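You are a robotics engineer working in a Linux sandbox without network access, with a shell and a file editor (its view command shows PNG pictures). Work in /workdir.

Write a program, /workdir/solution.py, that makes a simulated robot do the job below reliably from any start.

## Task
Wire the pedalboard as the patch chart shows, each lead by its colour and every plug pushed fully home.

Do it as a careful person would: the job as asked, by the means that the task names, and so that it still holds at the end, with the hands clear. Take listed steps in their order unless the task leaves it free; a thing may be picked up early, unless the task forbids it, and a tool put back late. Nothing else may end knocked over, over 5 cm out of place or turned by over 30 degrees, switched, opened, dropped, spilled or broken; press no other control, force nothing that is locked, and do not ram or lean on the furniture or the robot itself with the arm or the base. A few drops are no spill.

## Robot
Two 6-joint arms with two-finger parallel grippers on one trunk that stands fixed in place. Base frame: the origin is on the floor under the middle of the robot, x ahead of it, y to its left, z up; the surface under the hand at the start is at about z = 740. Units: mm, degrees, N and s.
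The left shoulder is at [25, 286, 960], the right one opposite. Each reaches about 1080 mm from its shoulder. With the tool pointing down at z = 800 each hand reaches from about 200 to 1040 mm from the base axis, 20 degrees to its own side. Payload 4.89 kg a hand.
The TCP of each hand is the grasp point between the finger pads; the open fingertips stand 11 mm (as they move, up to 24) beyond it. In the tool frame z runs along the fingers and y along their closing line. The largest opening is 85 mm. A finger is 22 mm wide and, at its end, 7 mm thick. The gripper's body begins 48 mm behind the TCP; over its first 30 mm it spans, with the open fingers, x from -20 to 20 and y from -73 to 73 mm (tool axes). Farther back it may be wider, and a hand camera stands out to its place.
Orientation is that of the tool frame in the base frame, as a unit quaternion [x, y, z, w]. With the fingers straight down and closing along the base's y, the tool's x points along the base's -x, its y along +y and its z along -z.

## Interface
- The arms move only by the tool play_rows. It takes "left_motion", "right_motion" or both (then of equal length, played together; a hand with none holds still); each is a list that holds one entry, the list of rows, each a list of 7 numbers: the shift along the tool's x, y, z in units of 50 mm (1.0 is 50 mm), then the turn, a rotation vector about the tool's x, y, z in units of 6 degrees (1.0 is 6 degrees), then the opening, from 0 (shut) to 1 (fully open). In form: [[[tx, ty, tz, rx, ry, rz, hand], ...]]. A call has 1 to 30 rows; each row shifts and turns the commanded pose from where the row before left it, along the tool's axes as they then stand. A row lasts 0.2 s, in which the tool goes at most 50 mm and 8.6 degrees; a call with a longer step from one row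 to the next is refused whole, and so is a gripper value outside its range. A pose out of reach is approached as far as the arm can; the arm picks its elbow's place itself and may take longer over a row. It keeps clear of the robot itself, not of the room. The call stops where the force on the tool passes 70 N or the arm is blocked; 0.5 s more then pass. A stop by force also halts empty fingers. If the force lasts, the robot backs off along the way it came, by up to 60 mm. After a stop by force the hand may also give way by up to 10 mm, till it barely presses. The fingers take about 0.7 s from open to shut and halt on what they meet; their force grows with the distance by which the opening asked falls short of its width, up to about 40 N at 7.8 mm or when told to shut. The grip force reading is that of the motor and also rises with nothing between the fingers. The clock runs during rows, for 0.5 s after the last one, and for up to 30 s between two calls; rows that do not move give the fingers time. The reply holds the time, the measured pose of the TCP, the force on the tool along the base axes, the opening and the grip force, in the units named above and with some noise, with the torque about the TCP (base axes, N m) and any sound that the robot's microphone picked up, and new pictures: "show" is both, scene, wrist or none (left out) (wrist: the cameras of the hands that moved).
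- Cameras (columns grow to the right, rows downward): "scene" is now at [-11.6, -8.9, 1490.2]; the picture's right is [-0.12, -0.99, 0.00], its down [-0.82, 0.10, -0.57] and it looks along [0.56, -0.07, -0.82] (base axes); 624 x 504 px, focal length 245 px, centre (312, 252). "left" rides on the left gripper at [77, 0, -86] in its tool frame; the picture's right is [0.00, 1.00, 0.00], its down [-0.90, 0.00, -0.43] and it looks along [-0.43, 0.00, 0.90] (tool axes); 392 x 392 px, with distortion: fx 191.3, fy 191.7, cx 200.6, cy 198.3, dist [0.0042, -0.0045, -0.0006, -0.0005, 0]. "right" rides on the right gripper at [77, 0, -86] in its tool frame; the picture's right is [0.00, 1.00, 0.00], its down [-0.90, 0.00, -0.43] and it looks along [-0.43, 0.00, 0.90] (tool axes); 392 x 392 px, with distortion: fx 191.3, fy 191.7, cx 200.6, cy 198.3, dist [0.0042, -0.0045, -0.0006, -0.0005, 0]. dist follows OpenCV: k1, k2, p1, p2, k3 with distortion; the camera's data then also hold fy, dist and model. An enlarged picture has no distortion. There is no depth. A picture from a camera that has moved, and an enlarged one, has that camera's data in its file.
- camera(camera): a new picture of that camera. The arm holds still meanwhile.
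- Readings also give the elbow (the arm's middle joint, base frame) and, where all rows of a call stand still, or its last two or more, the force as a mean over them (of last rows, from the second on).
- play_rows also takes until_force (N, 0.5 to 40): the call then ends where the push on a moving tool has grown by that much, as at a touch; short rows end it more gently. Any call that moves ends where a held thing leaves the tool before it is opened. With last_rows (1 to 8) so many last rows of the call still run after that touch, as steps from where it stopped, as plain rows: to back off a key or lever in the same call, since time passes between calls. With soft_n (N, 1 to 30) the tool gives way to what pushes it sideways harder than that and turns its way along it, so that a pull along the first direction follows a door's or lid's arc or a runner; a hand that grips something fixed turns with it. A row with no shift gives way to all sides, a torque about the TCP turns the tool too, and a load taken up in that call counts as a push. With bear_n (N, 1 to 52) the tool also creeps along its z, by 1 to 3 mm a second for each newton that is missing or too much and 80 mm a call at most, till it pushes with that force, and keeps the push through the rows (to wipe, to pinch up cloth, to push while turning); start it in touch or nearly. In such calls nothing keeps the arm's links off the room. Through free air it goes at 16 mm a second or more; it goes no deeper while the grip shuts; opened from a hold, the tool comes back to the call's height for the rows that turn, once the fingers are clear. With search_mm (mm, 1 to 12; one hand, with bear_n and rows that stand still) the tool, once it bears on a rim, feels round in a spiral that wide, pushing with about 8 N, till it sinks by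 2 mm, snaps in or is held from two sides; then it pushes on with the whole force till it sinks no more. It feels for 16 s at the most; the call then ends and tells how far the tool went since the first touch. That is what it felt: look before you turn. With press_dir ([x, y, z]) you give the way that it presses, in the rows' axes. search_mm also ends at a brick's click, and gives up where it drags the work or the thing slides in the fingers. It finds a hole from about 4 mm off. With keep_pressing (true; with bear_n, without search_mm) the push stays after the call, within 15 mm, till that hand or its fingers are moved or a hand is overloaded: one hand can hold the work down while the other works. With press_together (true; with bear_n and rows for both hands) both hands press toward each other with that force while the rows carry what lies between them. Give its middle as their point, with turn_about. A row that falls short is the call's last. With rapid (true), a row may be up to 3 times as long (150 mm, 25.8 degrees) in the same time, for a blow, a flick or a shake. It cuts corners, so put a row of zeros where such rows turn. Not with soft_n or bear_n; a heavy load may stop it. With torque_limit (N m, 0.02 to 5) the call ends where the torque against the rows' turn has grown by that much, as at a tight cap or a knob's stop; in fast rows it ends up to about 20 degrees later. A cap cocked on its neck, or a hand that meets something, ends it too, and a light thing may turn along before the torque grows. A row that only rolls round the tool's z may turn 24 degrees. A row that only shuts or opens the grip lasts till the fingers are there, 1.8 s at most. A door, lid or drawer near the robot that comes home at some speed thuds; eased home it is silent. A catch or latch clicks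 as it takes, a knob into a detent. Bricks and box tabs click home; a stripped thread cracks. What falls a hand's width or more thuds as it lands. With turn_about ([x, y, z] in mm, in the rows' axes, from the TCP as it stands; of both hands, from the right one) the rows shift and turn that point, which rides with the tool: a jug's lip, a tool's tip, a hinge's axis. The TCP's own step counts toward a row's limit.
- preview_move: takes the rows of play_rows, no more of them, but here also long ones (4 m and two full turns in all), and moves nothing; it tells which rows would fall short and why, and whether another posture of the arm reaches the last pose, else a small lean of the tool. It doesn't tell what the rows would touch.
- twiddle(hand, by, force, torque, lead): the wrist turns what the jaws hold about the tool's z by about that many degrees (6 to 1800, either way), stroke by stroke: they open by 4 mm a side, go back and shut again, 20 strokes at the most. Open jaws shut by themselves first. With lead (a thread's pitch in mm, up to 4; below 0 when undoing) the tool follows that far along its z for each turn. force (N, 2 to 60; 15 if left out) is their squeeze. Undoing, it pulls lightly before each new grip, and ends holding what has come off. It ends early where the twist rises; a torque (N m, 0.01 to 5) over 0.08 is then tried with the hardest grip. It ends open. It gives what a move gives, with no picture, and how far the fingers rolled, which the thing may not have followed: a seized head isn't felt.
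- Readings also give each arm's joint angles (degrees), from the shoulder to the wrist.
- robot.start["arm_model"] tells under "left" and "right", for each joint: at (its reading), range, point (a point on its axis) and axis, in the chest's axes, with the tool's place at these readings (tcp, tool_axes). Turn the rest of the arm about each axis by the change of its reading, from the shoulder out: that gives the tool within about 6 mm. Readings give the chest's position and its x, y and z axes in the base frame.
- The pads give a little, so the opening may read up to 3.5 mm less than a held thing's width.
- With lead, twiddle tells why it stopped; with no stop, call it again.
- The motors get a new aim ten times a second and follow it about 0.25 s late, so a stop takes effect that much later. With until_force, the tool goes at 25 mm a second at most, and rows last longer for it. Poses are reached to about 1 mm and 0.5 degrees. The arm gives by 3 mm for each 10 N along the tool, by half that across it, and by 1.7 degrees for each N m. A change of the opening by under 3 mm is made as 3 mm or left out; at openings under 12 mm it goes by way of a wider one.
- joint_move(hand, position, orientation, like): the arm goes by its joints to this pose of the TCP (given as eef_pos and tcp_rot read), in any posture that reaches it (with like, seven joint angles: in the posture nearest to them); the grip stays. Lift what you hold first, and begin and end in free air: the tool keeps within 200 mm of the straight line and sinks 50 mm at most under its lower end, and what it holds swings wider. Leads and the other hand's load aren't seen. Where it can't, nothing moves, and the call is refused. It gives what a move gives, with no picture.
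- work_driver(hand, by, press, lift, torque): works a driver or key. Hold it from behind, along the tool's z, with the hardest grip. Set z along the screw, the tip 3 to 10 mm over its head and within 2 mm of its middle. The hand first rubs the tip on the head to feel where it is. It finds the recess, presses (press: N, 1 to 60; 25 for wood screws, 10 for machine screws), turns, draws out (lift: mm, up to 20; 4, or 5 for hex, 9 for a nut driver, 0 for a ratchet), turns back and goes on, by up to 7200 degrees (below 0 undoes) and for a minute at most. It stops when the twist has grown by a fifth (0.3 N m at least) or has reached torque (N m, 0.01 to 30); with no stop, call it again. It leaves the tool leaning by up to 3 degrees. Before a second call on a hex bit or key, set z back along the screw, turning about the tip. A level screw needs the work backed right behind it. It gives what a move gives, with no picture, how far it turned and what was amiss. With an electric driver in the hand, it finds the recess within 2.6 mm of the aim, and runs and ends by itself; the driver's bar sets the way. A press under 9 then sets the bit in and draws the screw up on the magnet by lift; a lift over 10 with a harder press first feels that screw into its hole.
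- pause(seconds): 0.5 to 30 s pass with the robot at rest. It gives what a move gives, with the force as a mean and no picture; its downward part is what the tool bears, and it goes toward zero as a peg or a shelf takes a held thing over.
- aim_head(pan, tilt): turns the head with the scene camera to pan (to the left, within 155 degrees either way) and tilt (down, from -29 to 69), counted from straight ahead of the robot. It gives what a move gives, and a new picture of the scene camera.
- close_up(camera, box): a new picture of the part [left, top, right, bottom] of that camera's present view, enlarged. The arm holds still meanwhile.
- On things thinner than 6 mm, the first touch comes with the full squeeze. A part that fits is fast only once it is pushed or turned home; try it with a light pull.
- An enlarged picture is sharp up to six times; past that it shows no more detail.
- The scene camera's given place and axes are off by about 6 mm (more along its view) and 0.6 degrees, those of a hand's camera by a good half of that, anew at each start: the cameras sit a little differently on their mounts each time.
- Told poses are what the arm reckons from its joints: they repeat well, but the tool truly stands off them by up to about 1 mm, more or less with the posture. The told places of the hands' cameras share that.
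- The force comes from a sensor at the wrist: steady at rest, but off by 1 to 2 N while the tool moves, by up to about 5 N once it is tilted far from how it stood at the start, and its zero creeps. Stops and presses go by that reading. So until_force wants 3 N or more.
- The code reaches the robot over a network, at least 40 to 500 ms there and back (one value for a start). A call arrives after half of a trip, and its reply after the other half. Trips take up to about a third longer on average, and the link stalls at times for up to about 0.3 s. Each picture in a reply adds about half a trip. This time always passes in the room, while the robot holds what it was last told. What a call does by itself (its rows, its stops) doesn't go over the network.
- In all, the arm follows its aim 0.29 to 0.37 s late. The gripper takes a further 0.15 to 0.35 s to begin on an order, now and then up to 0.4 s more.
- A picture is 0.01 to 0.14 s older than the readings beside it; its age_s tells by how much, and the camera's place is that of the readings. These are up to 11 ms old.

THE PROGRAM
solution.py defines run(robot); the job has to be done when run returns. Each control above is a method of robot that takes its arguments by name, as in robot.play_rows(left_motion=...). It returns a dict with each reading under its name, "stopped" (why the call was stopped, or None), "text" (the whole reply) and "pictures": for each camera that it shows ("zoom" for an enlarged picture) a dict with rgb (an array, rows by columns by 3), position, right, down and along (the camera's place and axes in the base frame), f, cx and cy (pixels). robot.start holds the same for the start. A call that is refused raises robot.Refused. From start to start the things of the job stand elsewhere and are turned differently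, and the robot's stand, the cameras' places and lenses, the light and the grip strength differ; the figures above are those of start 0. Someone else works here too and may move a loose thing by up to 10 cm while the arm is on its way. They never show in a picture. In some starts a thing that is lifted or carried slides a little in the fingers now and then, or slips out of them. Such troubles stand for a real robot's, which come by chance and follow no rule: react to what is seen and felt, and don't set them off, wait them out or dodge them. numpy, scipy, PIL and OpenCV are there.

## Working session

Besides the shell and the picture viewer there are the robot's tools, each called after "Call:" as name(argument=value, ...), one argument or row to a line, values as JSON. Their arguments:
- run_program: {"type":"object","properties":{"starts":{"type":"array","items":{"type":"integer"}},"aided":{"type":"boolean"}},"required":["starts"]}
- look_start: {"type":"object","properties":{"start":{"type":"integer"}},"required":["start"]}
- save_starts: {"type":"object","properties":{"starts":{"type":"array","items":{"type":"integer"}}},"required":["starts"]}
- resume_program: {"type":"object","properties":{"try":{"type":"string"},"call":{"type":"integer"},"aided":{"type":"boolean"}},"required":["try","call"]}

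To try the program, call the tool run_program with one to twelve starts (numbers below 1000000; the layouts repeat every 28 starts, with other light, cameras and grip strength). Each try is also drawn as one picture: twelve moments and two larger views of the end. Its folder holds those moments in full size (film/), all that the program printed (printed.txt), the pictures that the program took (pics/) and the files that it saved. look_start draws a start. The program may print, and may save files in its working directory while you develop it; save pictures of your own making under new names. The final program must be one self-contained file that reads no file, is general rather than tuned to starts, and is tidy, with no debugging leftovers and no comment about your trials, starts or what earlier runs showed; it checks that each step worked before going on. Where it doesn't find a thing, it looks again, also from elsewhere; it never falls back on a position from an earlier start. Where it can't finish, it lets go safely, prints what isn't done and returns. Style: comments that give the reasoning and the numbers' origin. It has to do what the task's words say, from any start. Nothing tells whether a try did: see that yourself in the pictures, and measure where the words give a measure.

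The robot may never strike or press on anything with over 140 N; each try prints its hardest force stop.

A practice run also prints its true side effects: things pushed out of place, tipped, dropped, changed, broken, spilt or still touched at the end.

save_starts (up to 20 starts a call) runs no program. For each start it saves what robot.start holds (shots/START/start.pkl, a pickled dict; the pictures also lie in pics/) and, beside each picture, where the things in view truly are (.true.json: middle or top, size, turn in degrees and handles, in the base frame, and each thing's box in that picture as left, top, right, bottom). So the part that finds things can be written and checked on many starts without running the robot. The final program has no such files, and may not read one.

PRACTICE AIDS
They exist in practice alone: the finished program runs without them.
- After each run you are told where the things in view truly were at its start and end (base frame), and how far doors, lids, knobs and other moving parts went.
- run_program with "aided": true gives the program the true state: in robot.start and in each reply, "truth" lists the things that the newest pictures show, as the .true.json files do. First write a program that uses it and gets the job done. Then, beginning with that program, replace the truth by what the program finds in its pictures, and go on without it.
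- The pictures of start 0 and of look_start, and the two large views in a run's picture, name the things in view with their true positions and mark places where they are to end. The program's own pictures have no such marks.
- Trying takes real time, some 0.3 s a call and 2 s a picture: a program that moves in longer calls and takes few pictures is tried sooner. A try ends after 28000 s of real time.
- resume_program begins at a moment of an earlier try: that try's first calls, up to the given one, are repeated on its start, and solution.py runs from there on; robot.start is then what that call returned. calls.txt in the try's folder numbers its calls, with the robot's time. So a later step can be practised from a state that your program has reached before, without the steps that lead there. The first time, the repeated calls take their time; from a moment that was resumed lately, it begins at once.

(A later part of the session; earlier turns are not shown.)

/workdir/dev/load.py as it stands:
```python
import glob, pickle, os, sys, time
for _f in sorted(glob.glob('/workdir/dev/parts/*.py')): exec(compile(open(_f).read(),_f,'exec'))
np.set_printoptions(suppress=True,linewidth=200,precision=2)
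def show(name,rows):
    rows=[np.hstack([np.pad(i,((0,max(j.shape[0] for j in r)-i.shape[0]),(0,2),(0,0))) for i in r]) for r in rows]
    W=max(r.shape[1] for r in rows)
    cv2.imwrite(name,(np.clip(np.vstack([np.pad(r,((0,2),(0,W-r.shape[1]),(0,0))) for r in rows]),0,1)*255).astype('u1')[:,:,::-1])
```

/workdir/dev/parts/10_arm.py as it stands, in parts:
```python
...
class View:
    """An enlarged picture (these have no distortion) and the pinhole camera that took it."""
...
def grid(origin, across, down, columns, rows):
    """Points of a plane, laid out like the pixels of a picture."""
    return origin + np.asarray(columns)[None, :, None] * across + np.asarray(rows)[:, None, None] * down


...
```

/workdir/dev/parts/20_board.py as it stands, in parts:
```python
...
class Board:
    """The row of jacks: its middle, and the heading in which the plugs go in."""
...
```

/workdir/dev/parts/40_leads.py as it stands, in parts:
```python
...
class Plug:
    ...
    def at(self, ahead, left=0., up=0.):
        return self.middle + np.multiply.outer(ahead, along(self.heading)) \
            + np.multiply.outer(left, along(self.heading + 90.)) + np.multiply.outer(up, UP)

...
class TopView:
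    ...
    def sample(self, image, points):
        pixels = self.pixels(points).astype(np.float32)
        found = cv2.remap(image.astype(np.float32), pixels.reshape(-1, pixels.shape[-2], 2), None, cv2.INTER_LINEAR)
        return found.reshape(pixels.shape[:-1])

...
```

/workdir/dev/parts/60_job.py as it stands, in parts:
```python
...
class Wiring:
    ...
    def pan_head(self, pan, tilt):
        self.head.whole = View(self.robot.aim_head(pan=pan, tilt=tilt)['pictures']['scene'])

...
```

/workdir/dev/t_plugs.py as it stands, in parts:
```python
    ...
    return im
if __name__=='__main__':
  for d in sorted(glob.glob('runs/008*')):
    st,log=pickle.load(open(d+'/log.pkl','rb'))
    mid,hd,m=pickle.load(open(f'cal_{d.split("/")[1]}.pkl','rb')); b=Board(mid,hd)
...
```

Call:
run_program(
  starts=[0,1,3,8],
  aided=true,
)

```text
start 0: the program ran to its end; ended at 477 s after 216 calls; force stops 0; side effects: none; picture: runs/009_start0/film.png
truly, at the start (base frame, mm): red patch lead middle [476.0, -45.0, 745.0]; red patch plug middle [574.0, 25.0, 747.0], turned -61.0 degrees; red patch plug middle [594.0, -15.0, 747.0], turned -66.0 degrees; yellow patch lead middle [712.0, -229.0, 745.0]; yellow patch plug middle [718.0, -108.0, 747.0], turned -12.0 degrees; yellow patch plug middle [764.0, -120.0, 747.0], turned -16.0 degrees; blue patch lead middle [475.0, -1.0, 743.0]; blue patch plug middle [508.0, 116.0, 747.0], turned -27.0 degrees; blue patch plug middle [551.0, 94.0, 747.0], turned -27.0 degrees; white patch lead middle [756.0, -285.0, 744.0]; white patch plug middle [830.0, -191.0, 747.0], turned -51.0 degrees; white patch plug middle [864.0, -226.0, 747.0], turned -50.0 degrees; orange patch lead middle [589.0,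 -105.0, 743.0]; orange patch plug middle [669.0, -14.0, 747.0], turned -53.0 degrees; orange patch plug middle [698.0, -53.0, 747.0], turned -53.0 degrees; pedalboard middle [788.0, 84.0, 780.0], turned -46.0 degrees
truly, at the end (base frame, mm): red patch lead middle [645.0, -25.0, 763.0]; red patch plug middle [657.0, 116.0, 784.0], turned -46.0 degrees; red patch plug middle [788.0, -21.0, 784.0], turned -46.0 degrees; yellow patch lead middle [737.0, -80.0, 779.0]; yellow patch plug middle [815.0, -48.0, 784.0], turned -46.0 degrees; yellow patch plug middle [854.0, -89.0, 784.0], turned -47.0 degrees; blue patch lead middle [750.0, -79.0, 776.0]; blue patch plug middle [723.0, 48.0, 784.0], turned -46.0 degrees; blue patch plug middle [876.0, -121.0, 784.0], turned 133.0 degrees; white patch lead middle [635.0, 32.0, 783.0]; white patch plug middle [591.0, 185.0, 784.0], turned 134.0 degrees; white patch plug middle [749.0, 21.0, 784.0], turned -47.0 degrees; orange patch lead middle [579.0, 47.0, 768.0]; orange patch plug middle [618.0, 157.0, 784.0], turned -46.0 degrees; orange patch plug middle [683.0, 89.0, 784.0], turned -47.0 degrees; pedalboard middle [790.0, 86.0, 780.0], turned -46.0 degrees
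yellow plug: stopped beside the plug
blue plug: no snap
blue plug: the plug is no longer where it was
Stopped: no loose plug is to be seen.
plugged 9

start 1: the program ran to its end; ended at 232 s after 122 calls; force stops 0; side effects: none; picture: runs/009_start1/film.png
truly, at the start (base frame, mm): red patch lead middle [531.0, -112.0, 743.0]; red patch plug middle [594.0, -8.0, 747.0], turned -42.0 degrees; red patch plug middle [630.0, -40.0, 747.0], turned -42.0 degrees; yellow patch lead middle [671.0, -198.0, 743.0]; yellow patch plug middle [756.0, -110.0, 747.0], turned -56.0 degrees; yellow patch plug middle [783.0, -150.0, 747.0], turned -56.0 degrees; blue patch lead middle [482.0, -31.0, 743.0]; blue patch plug middle [552.0, 68.0, 747.0], turned -47.0 degrees; blue patch plug middle [585.0, 33.0, 747.0], turned -47.0 degrees; white patch lead middle [771.0, -290.0, 743.0]; white patch plug middle [868.0, -218.0, 747.0], turned -65.0 degrees; white patch plug middle [889.0, -261.0, 747.0], turned -65.0 degrees; orange patch lead middle [621.0, -136.0, 743.0]; orange patch plug middle [688.0, -34.0, 747.0], turned -45.0 degrees; orange patch plug middle [722.0, -68.0, 747.0], turned -45.0 degrees; pedalboard middle [819.0, 36.0, 780.0], turned -46.0 degrees
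truly, at the end (base frame, mm): red patch lead middle [584.0, -5.0, 756.0]; red patch plug middle [686.0, 66.0, 784.0], turned -46.0 degrees; red patch plug middle [699.0, 5.0, 747.0], turned -74.0 degrees; yellow patch lead middle [742.0, -176.0, 754.0]; yellow patch plug middle [845.0, -98.0, 784.0], turned -46.0 degrees; yellow patch plug middle [829.0, -127.0, 747.0], turned -36.0 degrees; blue patch lead middle [482.0, -31.0, 743.0]; blue patch plug middle [552.0, 68.0, 747.0], turned -47.0 degrees; blue patch plug middle [585.0, 33.0, 747.0], turned -47.0 degrees; white patch lead middle [771.0, -290.0, 743.0]; white patch plug middle [868.0, -218.0, 747.0], turned -65.0 degrees; white patch plug middle [889.0, -261.0, 747.0], turned -65.0 degrees; orange patch lead middle [619.0, -39.0, 755.0]; orange patch plug middle [722.0, -9.0, 747.0], turned -85.0 degrees; orange patch plug middle [712.0, 39.0, 784.0], turned -47.0 degrees; pedalboard middle [820.0, 37.0, 780.0], turned -46.0 degrees
yellow plug: stopped beside the plug
yellow plug: stopped beside the plug
orange plug: stopped beside the plug
orange plug: stopped beside the plug
red plug: stopped between the cables
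plugged 3

start 3: the program ran to its end; ended at 309 s after 133 calls; force stops 0; side effects: pb white lead b is still touched; picture: runs/009_start3/film.png
truly, at the start (base frame, mm): red patch lead middle [538.0, -102.0, 743.0]; red patch plug middle [631.0, -23.0, 747.0], turned -61.0 degrees; red patch plug middle [654.0, -65.0, 747.0], turned -61.0 degrees; yellow patch lead middle [758.0, -263.0, 743.0]; yellow patch plug middle [791.0, -146.0, 747.0], turned -27.0 degrees; yellow patch plug middle [834.0, -168.0, 747.0], turned -27.0 degrees; blue patch lead middle [519.0, -17.0, 743.0]; blue patch plug middle [600.0, 74.0, 747.0], turned -53.0 degrees; blue patch plug middle [629.0, 35.0, 747.0], turned -53.0 degrees; white patch lead middle [807.0, -381.0, 743.0]; white patch plug middle [829.0, -261.0, 747.0], turned -22.0 degrees; white patch plug middle [873.0, -279.0, 747.0], turned -22.0 degrees; orange patch lead middle [621.0, -170.0, 743.0]; orange patch plug middle [702.0, -79.0, 747.0], turned -53.0 degrees; orange patch plug middle [731.0, -118.0, 747.0], turned -53.0 degrees; pedalboard middle [858.0, -8.0, 780.0], turned -45.0 degrees
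truly, at the end (base frame, mm): red patch lead middle [624.0, -59.0, 756.0]; red patch plug middle [727.0, 20.0, 784.0], turned -44.0 degrees; red patch plug middle [716.0, -16.0, 747.0], turned -47.0 degrees; yellow patch lead middle [832.0, -242.0, 763.0]; yellow patch plug middle [892.0, -138.0, 784.0], turned -44.0 degrees; yellow patch plug middle [933.0, -177.0, 784.0], turned -44.0 degrees; blue patch lead middle [519.0, -17.0, 743.0]; blue patch plug middle [600.0, 74.0, 747.0], turned -53.0 degrees; blue patch plug middle [629.0, 35.0, 747.0], turned -53.0 degrees; white patch lead middle [733.0, -201.0, 754.0]; white patch plug middle [856.0, -207.0, 747.0], turned -93.0 degrees; white patch plug middle [793.0, -99.0, 784.0], turned -45.0 degrees; orange patch lead middle [665.0, -99.0, 756.0]; orange patch plug middle [741.0, -34.0, 747.0], turned -72.0 degrees; orange patch plug middle [754.0, -7.0, 784.0], turned -43.0 degrees; pedalboard middle [861.0, -5.0, 780.0], turned -44.0 degrees
orange plug: stopped between the cables
orange plug: stopped between the cables
red plug: stopped between the cables
red plug: stopped between the cables
urn paint_masks(rgb, 0.45 * bright)[plug.colour]
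           ~~~~~~~~~~~^^^^^^^^^^^^^^^^^^^^
  File "solution.py", line 497, in paint_masks
    hue, saturation, value = hsv_of(rgb)
                             ~~~~~~^^^^^
  File "solution.py", line 225, in hsv_of
    return np.moveaxis(cv2.cvtColor(np.ascontiguousarray(rgb, np.float32), cv2.COLOR_RGB2HSV), -1, 0)
                       ~~~~~~~~~~~~^^^^^^^^^^^^^^^^^^^^^^^^^^^^^^^^^^^^^^^^^^^^^^^^^^^^^^^^^^
cv2.error: OpenCV(4.12.0) /io/opencv/modules/imgproc/src/color.cpp:199: error: (-215:Assertion failed) !_src.empty() in function 'cvtColor'

start 8: the program ran to its end; ended at 491 s after 222 calls; force stops 0; side effects: none; picture: runs/009_start8/film.png
truly, at the start (base frame, mm): red patch lead middle [633.0, 77.0, 743.0]; red patch plug middle [701.0, 177.0, 747.0], turned -46.0 degrees; red patch plug middle [735.0, 143.0, 747.0], turned -46.0 degrees; yellow patch lead middle [729.0, -83.0, 743.0]; yellow patch plug middle [812.0, 6.0, 747.0], turned -54.0 degrees; yellow patch plug middle [840.0, -33.0, 747.0], turned -54.0 degrees; blue patch lead middle [510.0, 136.0, 743.0]; blue patch plug middle [591.0, 227.0, 747.0], turned -53.0 degrees; blue patch plug middle [620.0, 188.0, 747.0], turned -53.0 degrees; white patch lead middle [851.0, -185.0, 743.0]; white patch plug middle [899.0, -74.0, 747.0], turned -35.0 degrees; white patch plug middle [938.0, -101.0, 747.0], turned -35.0 degrees; orange patch lead middle [684.0, -21.0, 743.0]; orange patch plug middle [748.0, 82.0, 747.0], turned -43.0 degrees; orange patch plug middle [783.0, 49.0, 747.0], turned -43.0 degrees; pedalboard middle [864.0, 213.0, 780.0], turned -46.0 degrees
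truly, at the end (base frame, mm): red patch lead middle [723.0, 144.0, 794.0]; red patch plug middle [736.0, 248.0, 784.0], turned -46.0 degrees; red patch plug middle [867.0, 111.0, 784.0], turned -46.0 degrees; yellow patch lead middle [828.0, -16.0, 761.0]; yellow patch plug middle [894.0, 83.0, 784.0], turned -46.0 degrees; yellow patch plug middle [933.0, 42.0, 784.0], turned -46.0 degrees; blue patch lead middle [831.0, 46.0, 777.0]; blue patch plug middle [802.0, 179.0, 784.0], turned -46.0 degrees; blue patch plug middle [958.0, 14.0, 784.0], turned -47.0 degrees; white patch lead middle [688.0, 173.0, 785.0]; white patch plug middle [669.0, 315.0, 784.0], turned -46.0 degrees; white patch plug middle [828.0, 152.0, 784.0], turned -46.0 degrees; orange patch lead middle [651.0, 193.0, 767.0]; orange patch plug middle [696.0, 289.0, 784.0], turned -46.0 degrees; orange patch plug middle [762.0, 220.0, 784.0], turned -46.0 degrees; pedalboard middle [869.0, 217.0, 780.0], turned -46.0 degrees
blue plug: no snap
blue plug: the plug is no longer where it was
white plug: stopped at the rim of the jack
white plug: no snap
blue plug: out of reach
plugged 8
```

```bash
cd /workdir/runs; grep -v -E "^ *[0-9.]+ #[0-9]+     " 009_start0/log.txt | cut -c1-330; sed -n '/feel_bench/,/snap/p' 009_start0/log.txt | cut -c1-200 | head -40
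```

```text
  22.6 #15 measure_board -> {('pink', 'short'): np.int64(0), ('pink', 'long'): np.int64(1), ('grey', 'short'): np.int64(2), ('grey', 'long'): np.int64(3), ('blue', 'short'): np.int64(4), ('blue', 'long'): np.int64(5), ('green', 'short'): np.int64(6), ('green', 'long'): np.int64(7), ('brown', 'short'): np.int64(8), ('brown', 'lon
  41.6 #24 feel_bench -> None
  43.8 #26 loose_plugs TopView -> (red@[ -65. -146.]/-20/1.19 red@[-107. -133.]/-15/1.18 orange@[ 36. -96.]/-7/0.95 orange@[-12. -90.]/-6/0.92 yellow@[137. -95.]/30/0.95 yellow@[  97. -119.]/34/0.92 blue@[-213. -117.]/20/1.19 blue@[-167. -101.]/21/1.15 white@[277. -95.]/-6/1.10 white@[228. -97.]/-5/1.06)
  43.8 #26 choose (red@[ -65. -146.]/-20/1.19 red@[-107. -133.]/-15/1.18 orange@[ 36. -96.]/-7/0.95 orange@[-12. -90.]/-6/0.92 yellow@[137. -95.]/30/0.95 yellow@[  97. -119.]/34/0.92 blue@[-213. -117.]/20/1.19 blue@[-167. -101.]/21/1.15 white@[277. -95.]/-6/1.10 white@[228. -97.]/-5/1.06) -> (yellow@[137. -95.]/30/0.95 8)
  46.6 #28 loose_plugs TopView -> (orange@[ 35. -96.]/-7/1.07 yellow@[136. -93.]/30/1.15 yellow@[  96. -118.]/35/1.14 white@[228. -95.]/-5/1.17)
  46.6 #28 plan_grasp yellow@[137. -95.]/30/0.95 0.0 -> Grasp(yellow@[136. -93.]/30/1.15 lean 0 room 5.0 open 24.0 aside 0.0 entry None)
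  54.9 #32 take Grasp(yellow@[136. -93.]/30/1.15 lean 0 room 5.0 open 24.0 aside 0.0 entry None) -> (-2.2 -6.2)
  62.7 #35 jack 8 hold (-1.4 -6.2) first [-1.  -0.6 -0.5] second [-0.   1.2 -0.7] seen [0. 1. 0.]
  72.0 #38 snap True depth 30.9 push 2.2
  78.4 #43 loose_plugs TopView -> (red@[ -66. -147.]/-20/1.20 red@[-107. -133.]/-15/1.18 orange@[ 36. -96.]/-8/0.95 orange@[-12. -90.]/-6/0.94 yellow@[ 57. -66.]/31/0.83 blue@[-168. -101.]/20/1.19 blue@[-213. -117.]/20/1.15 white@[279. -92.]/-13/1.10 white@[236. -57.]/-17/1.09)
  78.4 #43 choose (red@[ -66. -147.]/-20/1.20 red@[-107. -133.]/-15/1.18 orange@[ 36. -96.]/-8/0.95 orange@[-12. -90.]/-6/0.94 yellow@[ 57. -66.]/31/0.83 blue@[-168. -101.]/20/1.19 blue@[-213. -117.]/20/1.15 white@[279. -92.]/-13/1.10 white@[236. -57.]/-17/1.09) -> (yellow@[ 57. -66.]/31/0.83 7)
  81.1 #45 loose_plugs TopView -> (orange@[ 35. -96.]/-7/1.20 orange@[-12. -90.]/-6/1.14 yellow@[ 55. -65.]/32/1.07)
  81.1 #45 plan_grasp yellow@[ 57. -66.]/31/0.83 0.0 -> Grasp(yellow@[ 55. -65.]/32/1.07 lean 0 room -2.4 open 17.5 aside 3.2 entry None)
  87.9 #48 PRINT yellow plug: stopped beside the plug
  93.8 #53 loose_plugs TopView -> (red@[ -66. -146.]/-20/1.19 red@[-107. -133.]/-15/1.18 orange@[ 34. -95.]/-3/0.93 orange@[-12. -91.]/-7/0.92 yellow@[ 55. -67.]/33/0.83 blue@[-168. -101.]/20/1.18 blue@[-213. -117.]/20/1.13 white@[279. -92.]/-14/1.14 white@[236. -57.]/-17/1.11)
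  93.8 #53 choose (red@[ -66. -146.]/-20/1.19 red@[-107. -133.]/-15/1.18 orange@[ 34. -95.]/-3/0.93 orange@[-12. -91.]/-7/0.92 yellow@[ 55. -67.]/33/0.83 blue@[-168. -101.]/20/1.18 blue@[-213. -117.]/20/1.13 white@[279. -92.]/-14/1.14 white@[236. -57.]/-17/1.11) -> (yellow@[ 55. -67.]/33/0.83 7)
  96.5 #55 loose_plugs TopView -> (orange@[ 33. -96.]/-2/1.20 orange@[-12. -90.]/-7/1.13 yellow@[ 57. -64.]/32/1.09)
  96.5 #55 plan_grasp yellow@[ 55. -67.]/33/0.83 0.0 -> Grasp(yellow@[ 57. -64.]/32/1.09 lean 0 room 1.5 open 20.5 aside 1.7 entry None)
 105.9 #60 take Grasp(yellow@[ 57. -64.]/32/1.09 lean 0 room 1.5 open 20.5 aside 1.7 entry None) -> (-2.3 -6.5)
 114.2 #63 jack 7 hold (5.3 -6.5) first [-14.   -1.2  -0.6] second [ 7.   7.2 -0.8] seen [0.6 1.9 0. ]
 122.7 #66 snap True depth 24.8 push -2.4
 128.8 #71 loose_plugs TopView -> (red@[ -65. -146.]/-20/1.20 red@[-107. -133.]/-15/1.18 orange@[ 33. -96.]/-2/0.97 orange@[-11. -91.]/-7/0.95 blue@[-167. -101.]/20/1.17 blue@[-213. -117.]/20/1.15 white@[279. -91.]/-24/1.11 white@[236. -62.]/-21/1.10)
 128.8 #71 choose (red@[ -65. -146.]/-20/1.20 red@[-107. -133.]/-15/1.18 orange@[ 33. -96.]/-2/0.97 orange@[-11. -91.]/-7/0.95 blue@[-167. -101.]/20/1.17 blue@[-213. -117.]/20/1.15 white@[279. -91.]/-24/1.11 white@[236. -62.]/-21/1.10) -> (orange@[ 33. -96.]/-2/0.97 3)
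 130.9 #73 loose_plugs TopView -> (red@[ -66. -145.]/-19/1.23 orange@[-12. -89.]/-7/1.13 orange@[ 33. -95.]/-3/1.12)
 130.9 #73 plan_grasp orange@[ 33. -96.]/-2/0.97 0.0 -> Grasp(orange@[ 33. -95.]/-3/1.12 lean 0 room 5.0 open 24.0 aside 0.0 entry None)
 139.3 #77 take Grasp(orange@[ 33. -95.]/-3/1.12 lean 0 room 5.0 open 24.0 aside 0.0 entry None) -> (-1.7 -6.4)
 149.9 #80 jack 3 hold (-1.0 -6.4) first [-1.  -0.4 -0.5] second [-0.6 -0.  -0.7] seen [0.8 1.6 0. ]
 158.9 #83 snap True depth 30.8 push 22.9
 165.1 #88 loose_plugs TopView -> (red@[-107. -133.]/-14/1.16 red@[ -66. -144.]/150/0.81 orange@[-23. -76.]/-31/0.93 blue@[-168. -101.]/20/1.17 blue@[-213. -117.]/20/1.14 white@[279. -91.]/-25/1.12 white@[236. -61.]/-21/1.07)
 165.1 #88 choose (red@[-107. -133.]/-14/1.16 red@[ -66. -144.]/150/0.81 orange@[-23. -76.]/-31/0.93 blue@[-168. -101.]/20/1.17 blue@[-213. -117.]/20/1.14 white@[279. -91.]/-25/1.12 white@[236. -61.]/-21/1.07) -> (orange@[-23. -76.]/-31/0.93 1)
 167.5 #90 loose_plugs TopView -> (red@[-107. -132.]/-15/1.26 red@[ -68. -144.]/-22/1.05 orange@[-23. -75.]/-31/1.13)
 167.5 #90 plan_grasp orange@[-23. -76.]/-31/0.93 0.0 -> Grasp(orange@[-23. -75.]/-31/1.13 lean 0 room 5.0 open 24.0 aside 0.0 entry None)
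 176.0 #94 take Grasp(orange@[-23. -75.]/-31/1.13 lean 0 room 5.0 open 24.0 aside 0.0 entry None) -> (-1.9 -6.3)
 187.9 #97 jack 1 hold (-1.5 -6.3) first [-0.8 -0.  -0.3] second [-1.  -0.6 -0.9] seen [0.7 0.7 0. ]
 197.3 #100 snap True depth 31.3 push 0.5
 203.6 #105 loose_plugs TopView -> (red@[ -77. -141.]/-14/1.18 red@[-107. -134.]/-17/1.14 blue@[-213. -117.]/20/1.18 blue@[-168. -101.]/15/1.14 white@[280. -91.]/-25/1.12 white@[236. -61.]/-21/1.10)
 203.6 #105 choose (red@[ -77. -141.]/-14/1.18 red@[-107. -134.]/-17/1.14 blue@[-213. -117.]/20/1.18 blue@[-168. -101.]/15/1.14 white@[280. -91.]/-25/1.12 white@[236. -61.]/-21/1.10) -> (red@[-107. -134.]/-17/1.14 2)
 205.9 #107 loose_plugs TopView -> (red@[ -77. -139.]/-15/1.20 red@[-108. -132.]/-17/1.17 blue@[-169.  -99.]/14/1.18 blue@[-213. -116.]/19/1.07)
 205.9 #107 plan_grasp red@[-107. -134.]/-17/1.14 0.0 -> Grasp(red@[-108. -132.]/-17/1.17 lean 0 room 5.0 open 24.0 aside 0.0 entry [ 2. 10.  0.])
 216.6 #112 take Grasp(red@[-108. -132.]/-17/1.17 lean 0 room 5.0 open 24.0 aside 0.0 entry [ 2. 10.  0.]) -> (-2.4 -6.5)
 225.3 #115 jack 2 hold (-1.3 -6.5) first [-1.  -1.2 -0.6] second [-0.2 -0.  -0.6] seen [0.2 2.1 0. ]
 234.3 #118 snap True depth 31.0 push 24.1
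 240.6 #123 loose_plugs TopView -> (red@[-13. -66.]/-31/1.09 blue@[-168. -101.]/14/1.20 blue@[-212. -117.]/20/1.18 white@[280. -91.]/-24/1.12 white@[236. -62.]/-22/1.11)
 240.6 #123 choose (red@[-13. -66.]/-31/1.09 blue@[-168. -101.]/14/1.20 blue@[-212. -117.]/20/1.18 white@[280. -91.]/-24/1.12 white@[236. -62.]/-22/1.11) -> (red@[-13. -66.]/-31/1.09 6)
 243.0 #125 loose_plugs TopView -> (red@[-14. -66.]/-31/1.19)
 243.0 #125 plan_grasp red@[-13. -66.]/-31/1.09 0.0 -> Grasp(red@[-14. -66.]/-31/1.19 lean 0 room 5.0 open 24.0 aside 0.0 entry [10. 10.  0.])
 254.7 #130 take Grasp(red@[-14. -66.]/-31/1.19 lean 0 room 5.0 open 24.0 aside 0.0 entry [10. 10.  0.]) -> (-1.8 -6.4)
 264.3 #133 jack 6 hold (-1.5 -6.4) first [-0.6 -0.  -0.5] second [-1.2 -0.8 -1. ] seen [0.7 3.1 0. ]
 273.5 #136 snap True depth 32.7 push 17.4
 279.6 #141 loose_plugs TopView -> (blue@[-169. -101.]/15/1.19 blue@[-213. -117.]/20/1.17 white@[235. -61.]/-21/1.11 white@[279. -91.]/-24/1.10)
 279.6 #141 choose (blue@[-169. -101.]/15/1.19 blue@[-213. -117.]/20/1.17 white@[235. -61.]/-21/1.11 white@[279. -91.]/-24/1.10) -> (blue@[-213. -117.]/20/1.17 4)
 282.4 #143 loose_plugs TopView -> (blue@[-213. -116.]/18/1.22 blue@[-169. -100.]/13/1.19)
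 282.4 #143 plan_grasp blue@[-213. -117.]/20/1.17 0.0 -> Grasp(blue@[-213. -116.]/18/1.22 lean 0 room 5.0 open 24.0 aside 0.0 entry None)
 291.0 #147 take Grasp(blue@[-213. -116.]/18/1.22 lean 0 room 5.0 open 24.0 aside 0.0 entry None) -> (-1.4 -5.7)
 305.1 #150 jack 4 hold (6.6 -5.7) first [-14.   -2.   -0.7] second [ 6.8  7.4 -0.3] seen [0.4 2.7 0. ]
 314.0 #153 snap True depth 24.4 push 0.9
 319.9 #158 loose_plugs TopView -> (blue@[-192. -121.]/51/1.18 white@[280. -91.]/-24/1.12 white@[236. -62.]/-21/1.09)
 319.9 #158 choose (blue@[-192. -121.]/51/1.18 white@[280. -91.]/-24/1.12 white@[236. -62.]/-21/1.09) -> (blue@[-192. -121.]/51/1.18 9)
 322.6 #160 loose_plugs TopView -> (blue@[-192. -121.]/50/1.24)
 322.6 #160 plan_grasp blue@[-192. -121.]/51/1.18 0.0 -> Grasp(blue@[-192. -121.]/50/1.24 lean 0 room 5.0 open 24.0 aside 0.0 entry None)
 331.0 #164 take Grasp(blue@[-192. -121.]/50/1.24 lean 0 room 5.0 open 24.0 aside 0.0 entry None) -> (-2.0 -6.2)
 353.2 #167 jack 9 hold (5.4 -6.2) first [-14.   -0.8  -0.6] second [ 6.   7.  -0.4] seen [0.2 3.1 0. ]
 360.8 #170 snap False depth 20.1 push -5.4
 363.7 #172 PRINT blue plug: no snap
 367.5 #175 loose_plugs TopView -> (blue@[231. -36.]/-180/0.77 white@[279. -91.]/-25/1.12 white@[236. -61.]/-22/1.08)
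 367.5 #175 choose (blue@[231. -36.]/-180/0.77 white@[279. -91.]/-25/1.12 white@[236. -61.]/-22/1.08) -> (blue@[231. -36.]/-180/0.77 9)
 373.6 #177 loose_plugs TopView -> (blue@[205. -29.]/-1/1.01 white@[234. -63.]/-23/1.00 white@[278. -94.]/-30/0.93)
 379.5 #179 loose_plugs TopView -> (white@[278. -91.]/-25/1.17 white@[234. -61.]/-22/1.14)
 379.5 #179 PRINT blue plug: the plug is no longer where it was
 382.0 #181 loose_plugs TopView -> (blue@[231. -36.]/-179/0.79 white@[235. -61.]/-23/1.10 white@[279. -91.]/-24/1.09)
 382.0 #181 choose (blue@[231. -36.]/-179/0.79 white@[235. -61.]/-23/1.10 white@[279. -91.]/-24/1.09) -> (white@[279. -91.]/-24/1.09 5)
 384.8 #183 loose_plugs TopView -> (white@[279. -90.]/-25/1.24 white@[235. -60.]/-23/1.22)
 384.8 #183 plan_grasp white@[279. -91.]/-24/1.09 0.0 -> Grasp(white@[279. -90.]/-25/1.24 lean 0 room 5.0 open 24.0 aside 0.0 entry None)
 393.6 #187 take Grasp(white@[279. -90.]/-25/1.24 lean 0 room 5.0 open 24.0 aside 0.0 entry None) -> (-1.2 -5.5)
 410.0 #190 jack 5 hold (0.3 -5.5) first [-1.8 -1.2  0.1] second [-0.2 -0.  -0.4] seen [0.6 3.2 0. ]
 419.1 #193 snap True depth 32.5 push 15.8
 425.1 #198 loose_plugs TopView -> (blue@[228. -36.]/165/0.75 white@[217. -64.]/-32/1.02)
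 425.1 #198 choose (blue@[228. -36.]/165/0.75 white@[217. -64.]/-32/1.02) -> (white@[217. -64.]/-32/1.02 0)
 427.8 #200 loose_plugs TopView -> (white@[216. -63.]/-32/1.16)
 427.8 #200 plan_grasp white@[217. -64.]/-32/1.02 0.0 -> Grasp(white@[216. -63.]/-32/1.16 lean 0 room 5.0 open 24.0 aside 0.0 entry [ 1. -4.  0.])
 438.3 #205 take Grasp(white@[216. -63.]/-32/1.16 lean 0 room 5.0 open 24.0 aside 0.0 entry [ 1. -4.  0.]) -> (-2.5 -5.2)
 461.3 #208 jack 0 hold (0.9 -5.2) first [-3.6 -3.2 -0.2] second [-0.2 -0.4 -0.4] seen [0.4 1.5 0. ]
 470.3 #211 snap True depth 32.7 push 18.1
 476.9 #216 loose_plugs TopView -> ()
 476.9 #216 PRINT Stopped: no loose plug is to be seen.
 476.9 #216 PRINT plugged 9
 476.9 #216 cpu 9.2
  32.9 #21     go:128<travel:718<feel_bench:787 [  89.7 -244.7   40.9] F [-0.2  0.3  0.4] gap 14.4
  35.7 #22     go:128<feel_bench:788<work:953 [  89.1 -243.7   -8.9] F [0.1 0.4 1. ] gap 14.4
  39.6 #23     go:128<feel_bench:789<work:953 [  89.1 -243.7  -19. ] F [0.4 0.4 1.4] gap 14.4 stopped in row 16 (right hand): the force on the tool changed by as mu
  41.6 #24     go:128<shift:142<rise:799 [  88.9 -244.2  100.4] F [-0.2  0.2  0. ] gap 14.4
  41.6 #24 feel_bench -> None
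  43.8 #25     go:128<travel:718<survey:777 [  -2.5 -102.3  250.1] F [ 0.1 -0.1  0.4] gap 14.4
  43.8 #26 loose_plugs TopView -> (red@[ -65. -146.]/-20/1.19 red@[-107. -133.]/-15/1.18 orange@[ 36. -96.]/-7/0.95 orange@[-12. -90.]/-6/0.92 yellow@[137. -95.]/30/0.95 yellow@[  97. -119.]/34/0.92 b
  43.8 #26 choose (red@[ -65. -146.]/-20/1.19 red@[-107. -133.]/-15/1.18 orange@[ 36. -96.]/-7/0.95 orange@[-12. -90.]/-6/0.92 yellow@[137. -95.]/30/0.95 yellow@[  97. -119.]/34/0.92 blue@[-213. -117.
  46.6 #27     go:128<travel:718<plan_grasp:847 [138.5 -95.4 131.6] F [-0.1  0.5  0. ] gap 24.4
  46.6 #28 loose_plugs TopView -> (orange@[ 35. -96.]/-7/1.07 yellow@[136. -93.]/30/1.15 yellow@[  96. -118.]/35/1.14 white@[228. -95.]/-5/1.17)
  46.6 #28 plan_grasp yellow@[137. -95.]/30/0.95 0.0 -> Grasp(yellow@[136. -93.]/30/1.15 lean 0 room 5.0 open 24.0 aside 0.0 entry None)
  48.4 #29     go:128<take:872<plug_in:898 [136.8 -94.7  42. ] F [0.  0.  0.7] gap 24.4
  50.9 #30     go:128<feel:860<take:873 [136.8 -94.8  -0.2] F [0.1 0.6 0.6] gap 24.4
  53.5 #31     go:128<feel:860<take:878 [136.6 -95.2 -18.2] F [0.  0.  1.3] gap 24.4
  54.9 #32     grip:147<take:881<plug_in:898 [136.6 -95.2 -18.2] F [-0.2  0.1  1.2] gap 13.6
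  54.9 #32 take Grasp(yellow@[136. -93.]/30/1.15 lean 0 room 5.0 open 24.0 aside 0.0 entry None) -> (-2.2 -6.2)
  62.7 #34     go:128<feel:860<plug_in:911 [170.8 -55.1  18.6] F [0.3 0.  0. ] gap 13.6
  62.7 #35 jack 8 hold (-1.4 -6.2) first [-1.  -0.6 -0.5] second [-0.   1.2 -0.7] seen [0. 1. 0.]
  64.1 #36     go:128<plug_in:924<work:960 [170.1 -47.6  19.1] F [-0.2  0.3  0. ] gap 13.6
  67.1 #37     go:128<feel:860<plug_in:926 [170.2 -35.   18.5] F [ 0.2 -0.6 -3. ] gap 13.6
  72.0 #38     go:128<plug_in:927<work:960 [170.6 -12.5  18.8] F [ 0.  -1.8 -0.5] gap 13.6 heard: snap stopped in row 19 (right hand): the force on the tool changed by as mu
```

View /workdir/runs/009_start0/film.png

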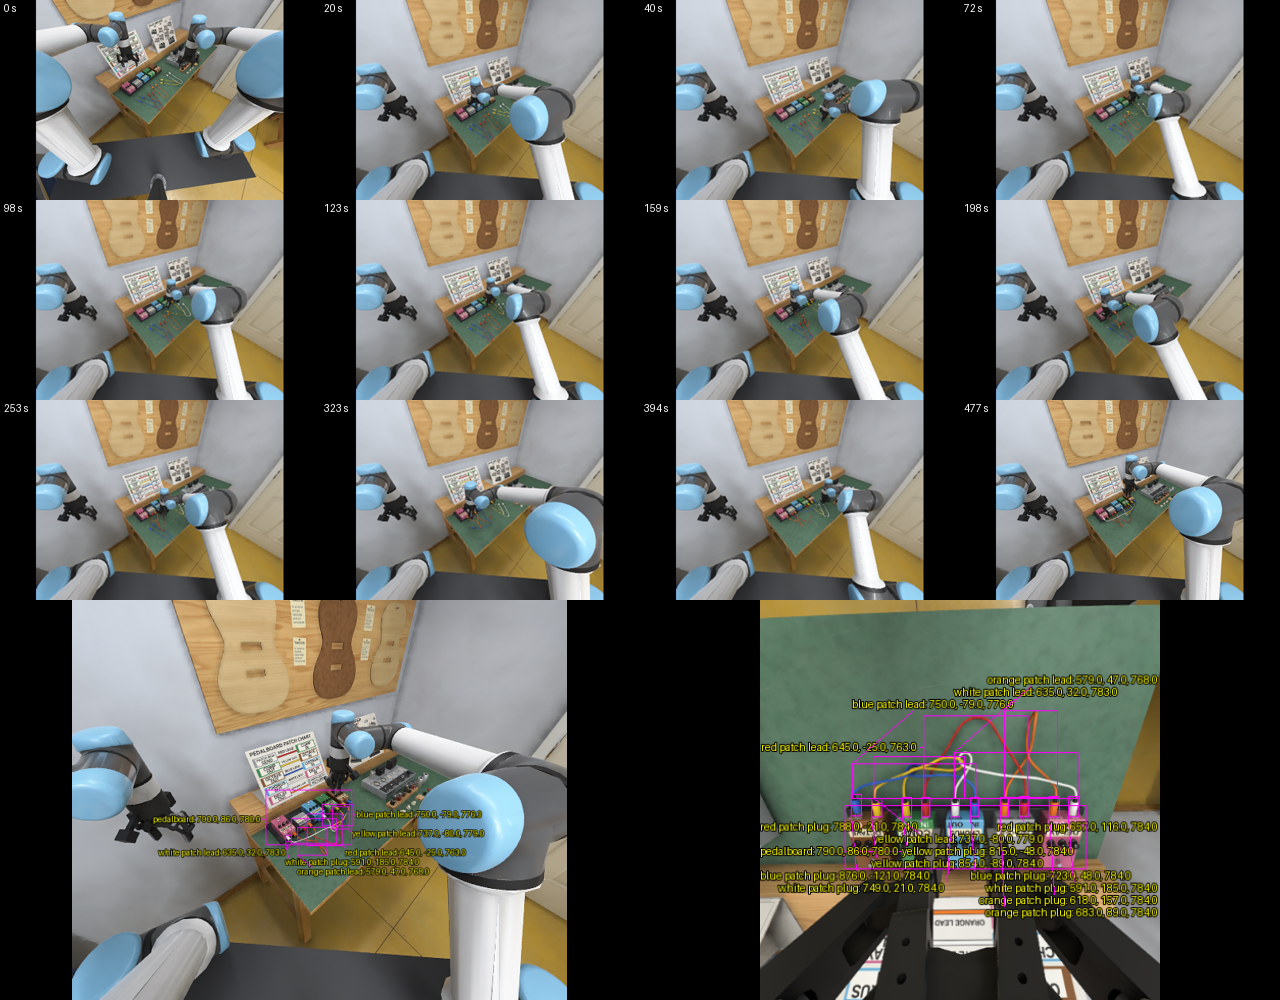

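```bash
cd /workdir/dev; cat > view.py <<'E'
# view.py RUNDIR kind [first last]   kind: survey | hover | hand | all
exec(open("/workdir/dev/load.py").read())
def pics(d):
    L=pickle.load(open(d+'/log.pkl','rb'))
    for i,e in enumerate(L):
        z=e['reply']['pictures'].get('zoom')
        if z is None or not e['state']: continue
        z=dict(z); z['rgb']=cv2.imdecode(z['rgb'],1)
        mid,hd,mount,bench,plugged=e['state']
        yield i+1,[w.split(':')[0] for w in e['where']],View(z,mount),Board(mid,hd),bench,plugged,e
def label(im,t):
    im=np.ascontiguousarray((np.clip(im,0,1)*255).astype('u1')); cv2.putText(im,t,(3,14),0,.5,(255,0,255),1); return im/255.
if __name__=='__main__':
    out=[]; kind=sys.argv[1]
    for spec in sys.argv[2:]:
      d,*rng=spec.split(':'); d='/workdir/runs/'+d.replace('_','_start'); lo,hi=(map(int,rng) if rng else (0,9999))
      for i,w,v,b,bench,plugged,e in pics(d):
        if not lo<=i<=hi: continue
        k='survey' if 'survey' in w else 'hover' if ('plan_grasp' in w or 'look_closely' in w) else 'head' if v.rgb.shape[1]>400 else 'hand'
        if k!=kind and kind!='all' or k=='head': continue
        if k=='survey': im=v.sample(grid(b.at(0,0,-37),b.right,-b.inward,np.arange(-380,380,1.6),np.arange(-70,340,1.6)))
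        else: im=cv2.resize(v.rgb[::-1,::-1],None,fx=.8,fy=.8,interpolation=cv2.INTER_AREA) if 0 else cv2.resize(v.rgb[::-1],None,fx=.8,fy=.8,interpolation=cv2.INTER_AREA)[:,::-1]
        out.append(label(im,'%s #%d'%(d.split('start')[-1],i)))
    n=4 if kind in('survey','all') else 6
    show('/workdir/dev/t.png',[out[i:i+n] for i in range(0,len(out),n)])
E
python view.py survey 009_0 009_8
```

```text
(no output)
```

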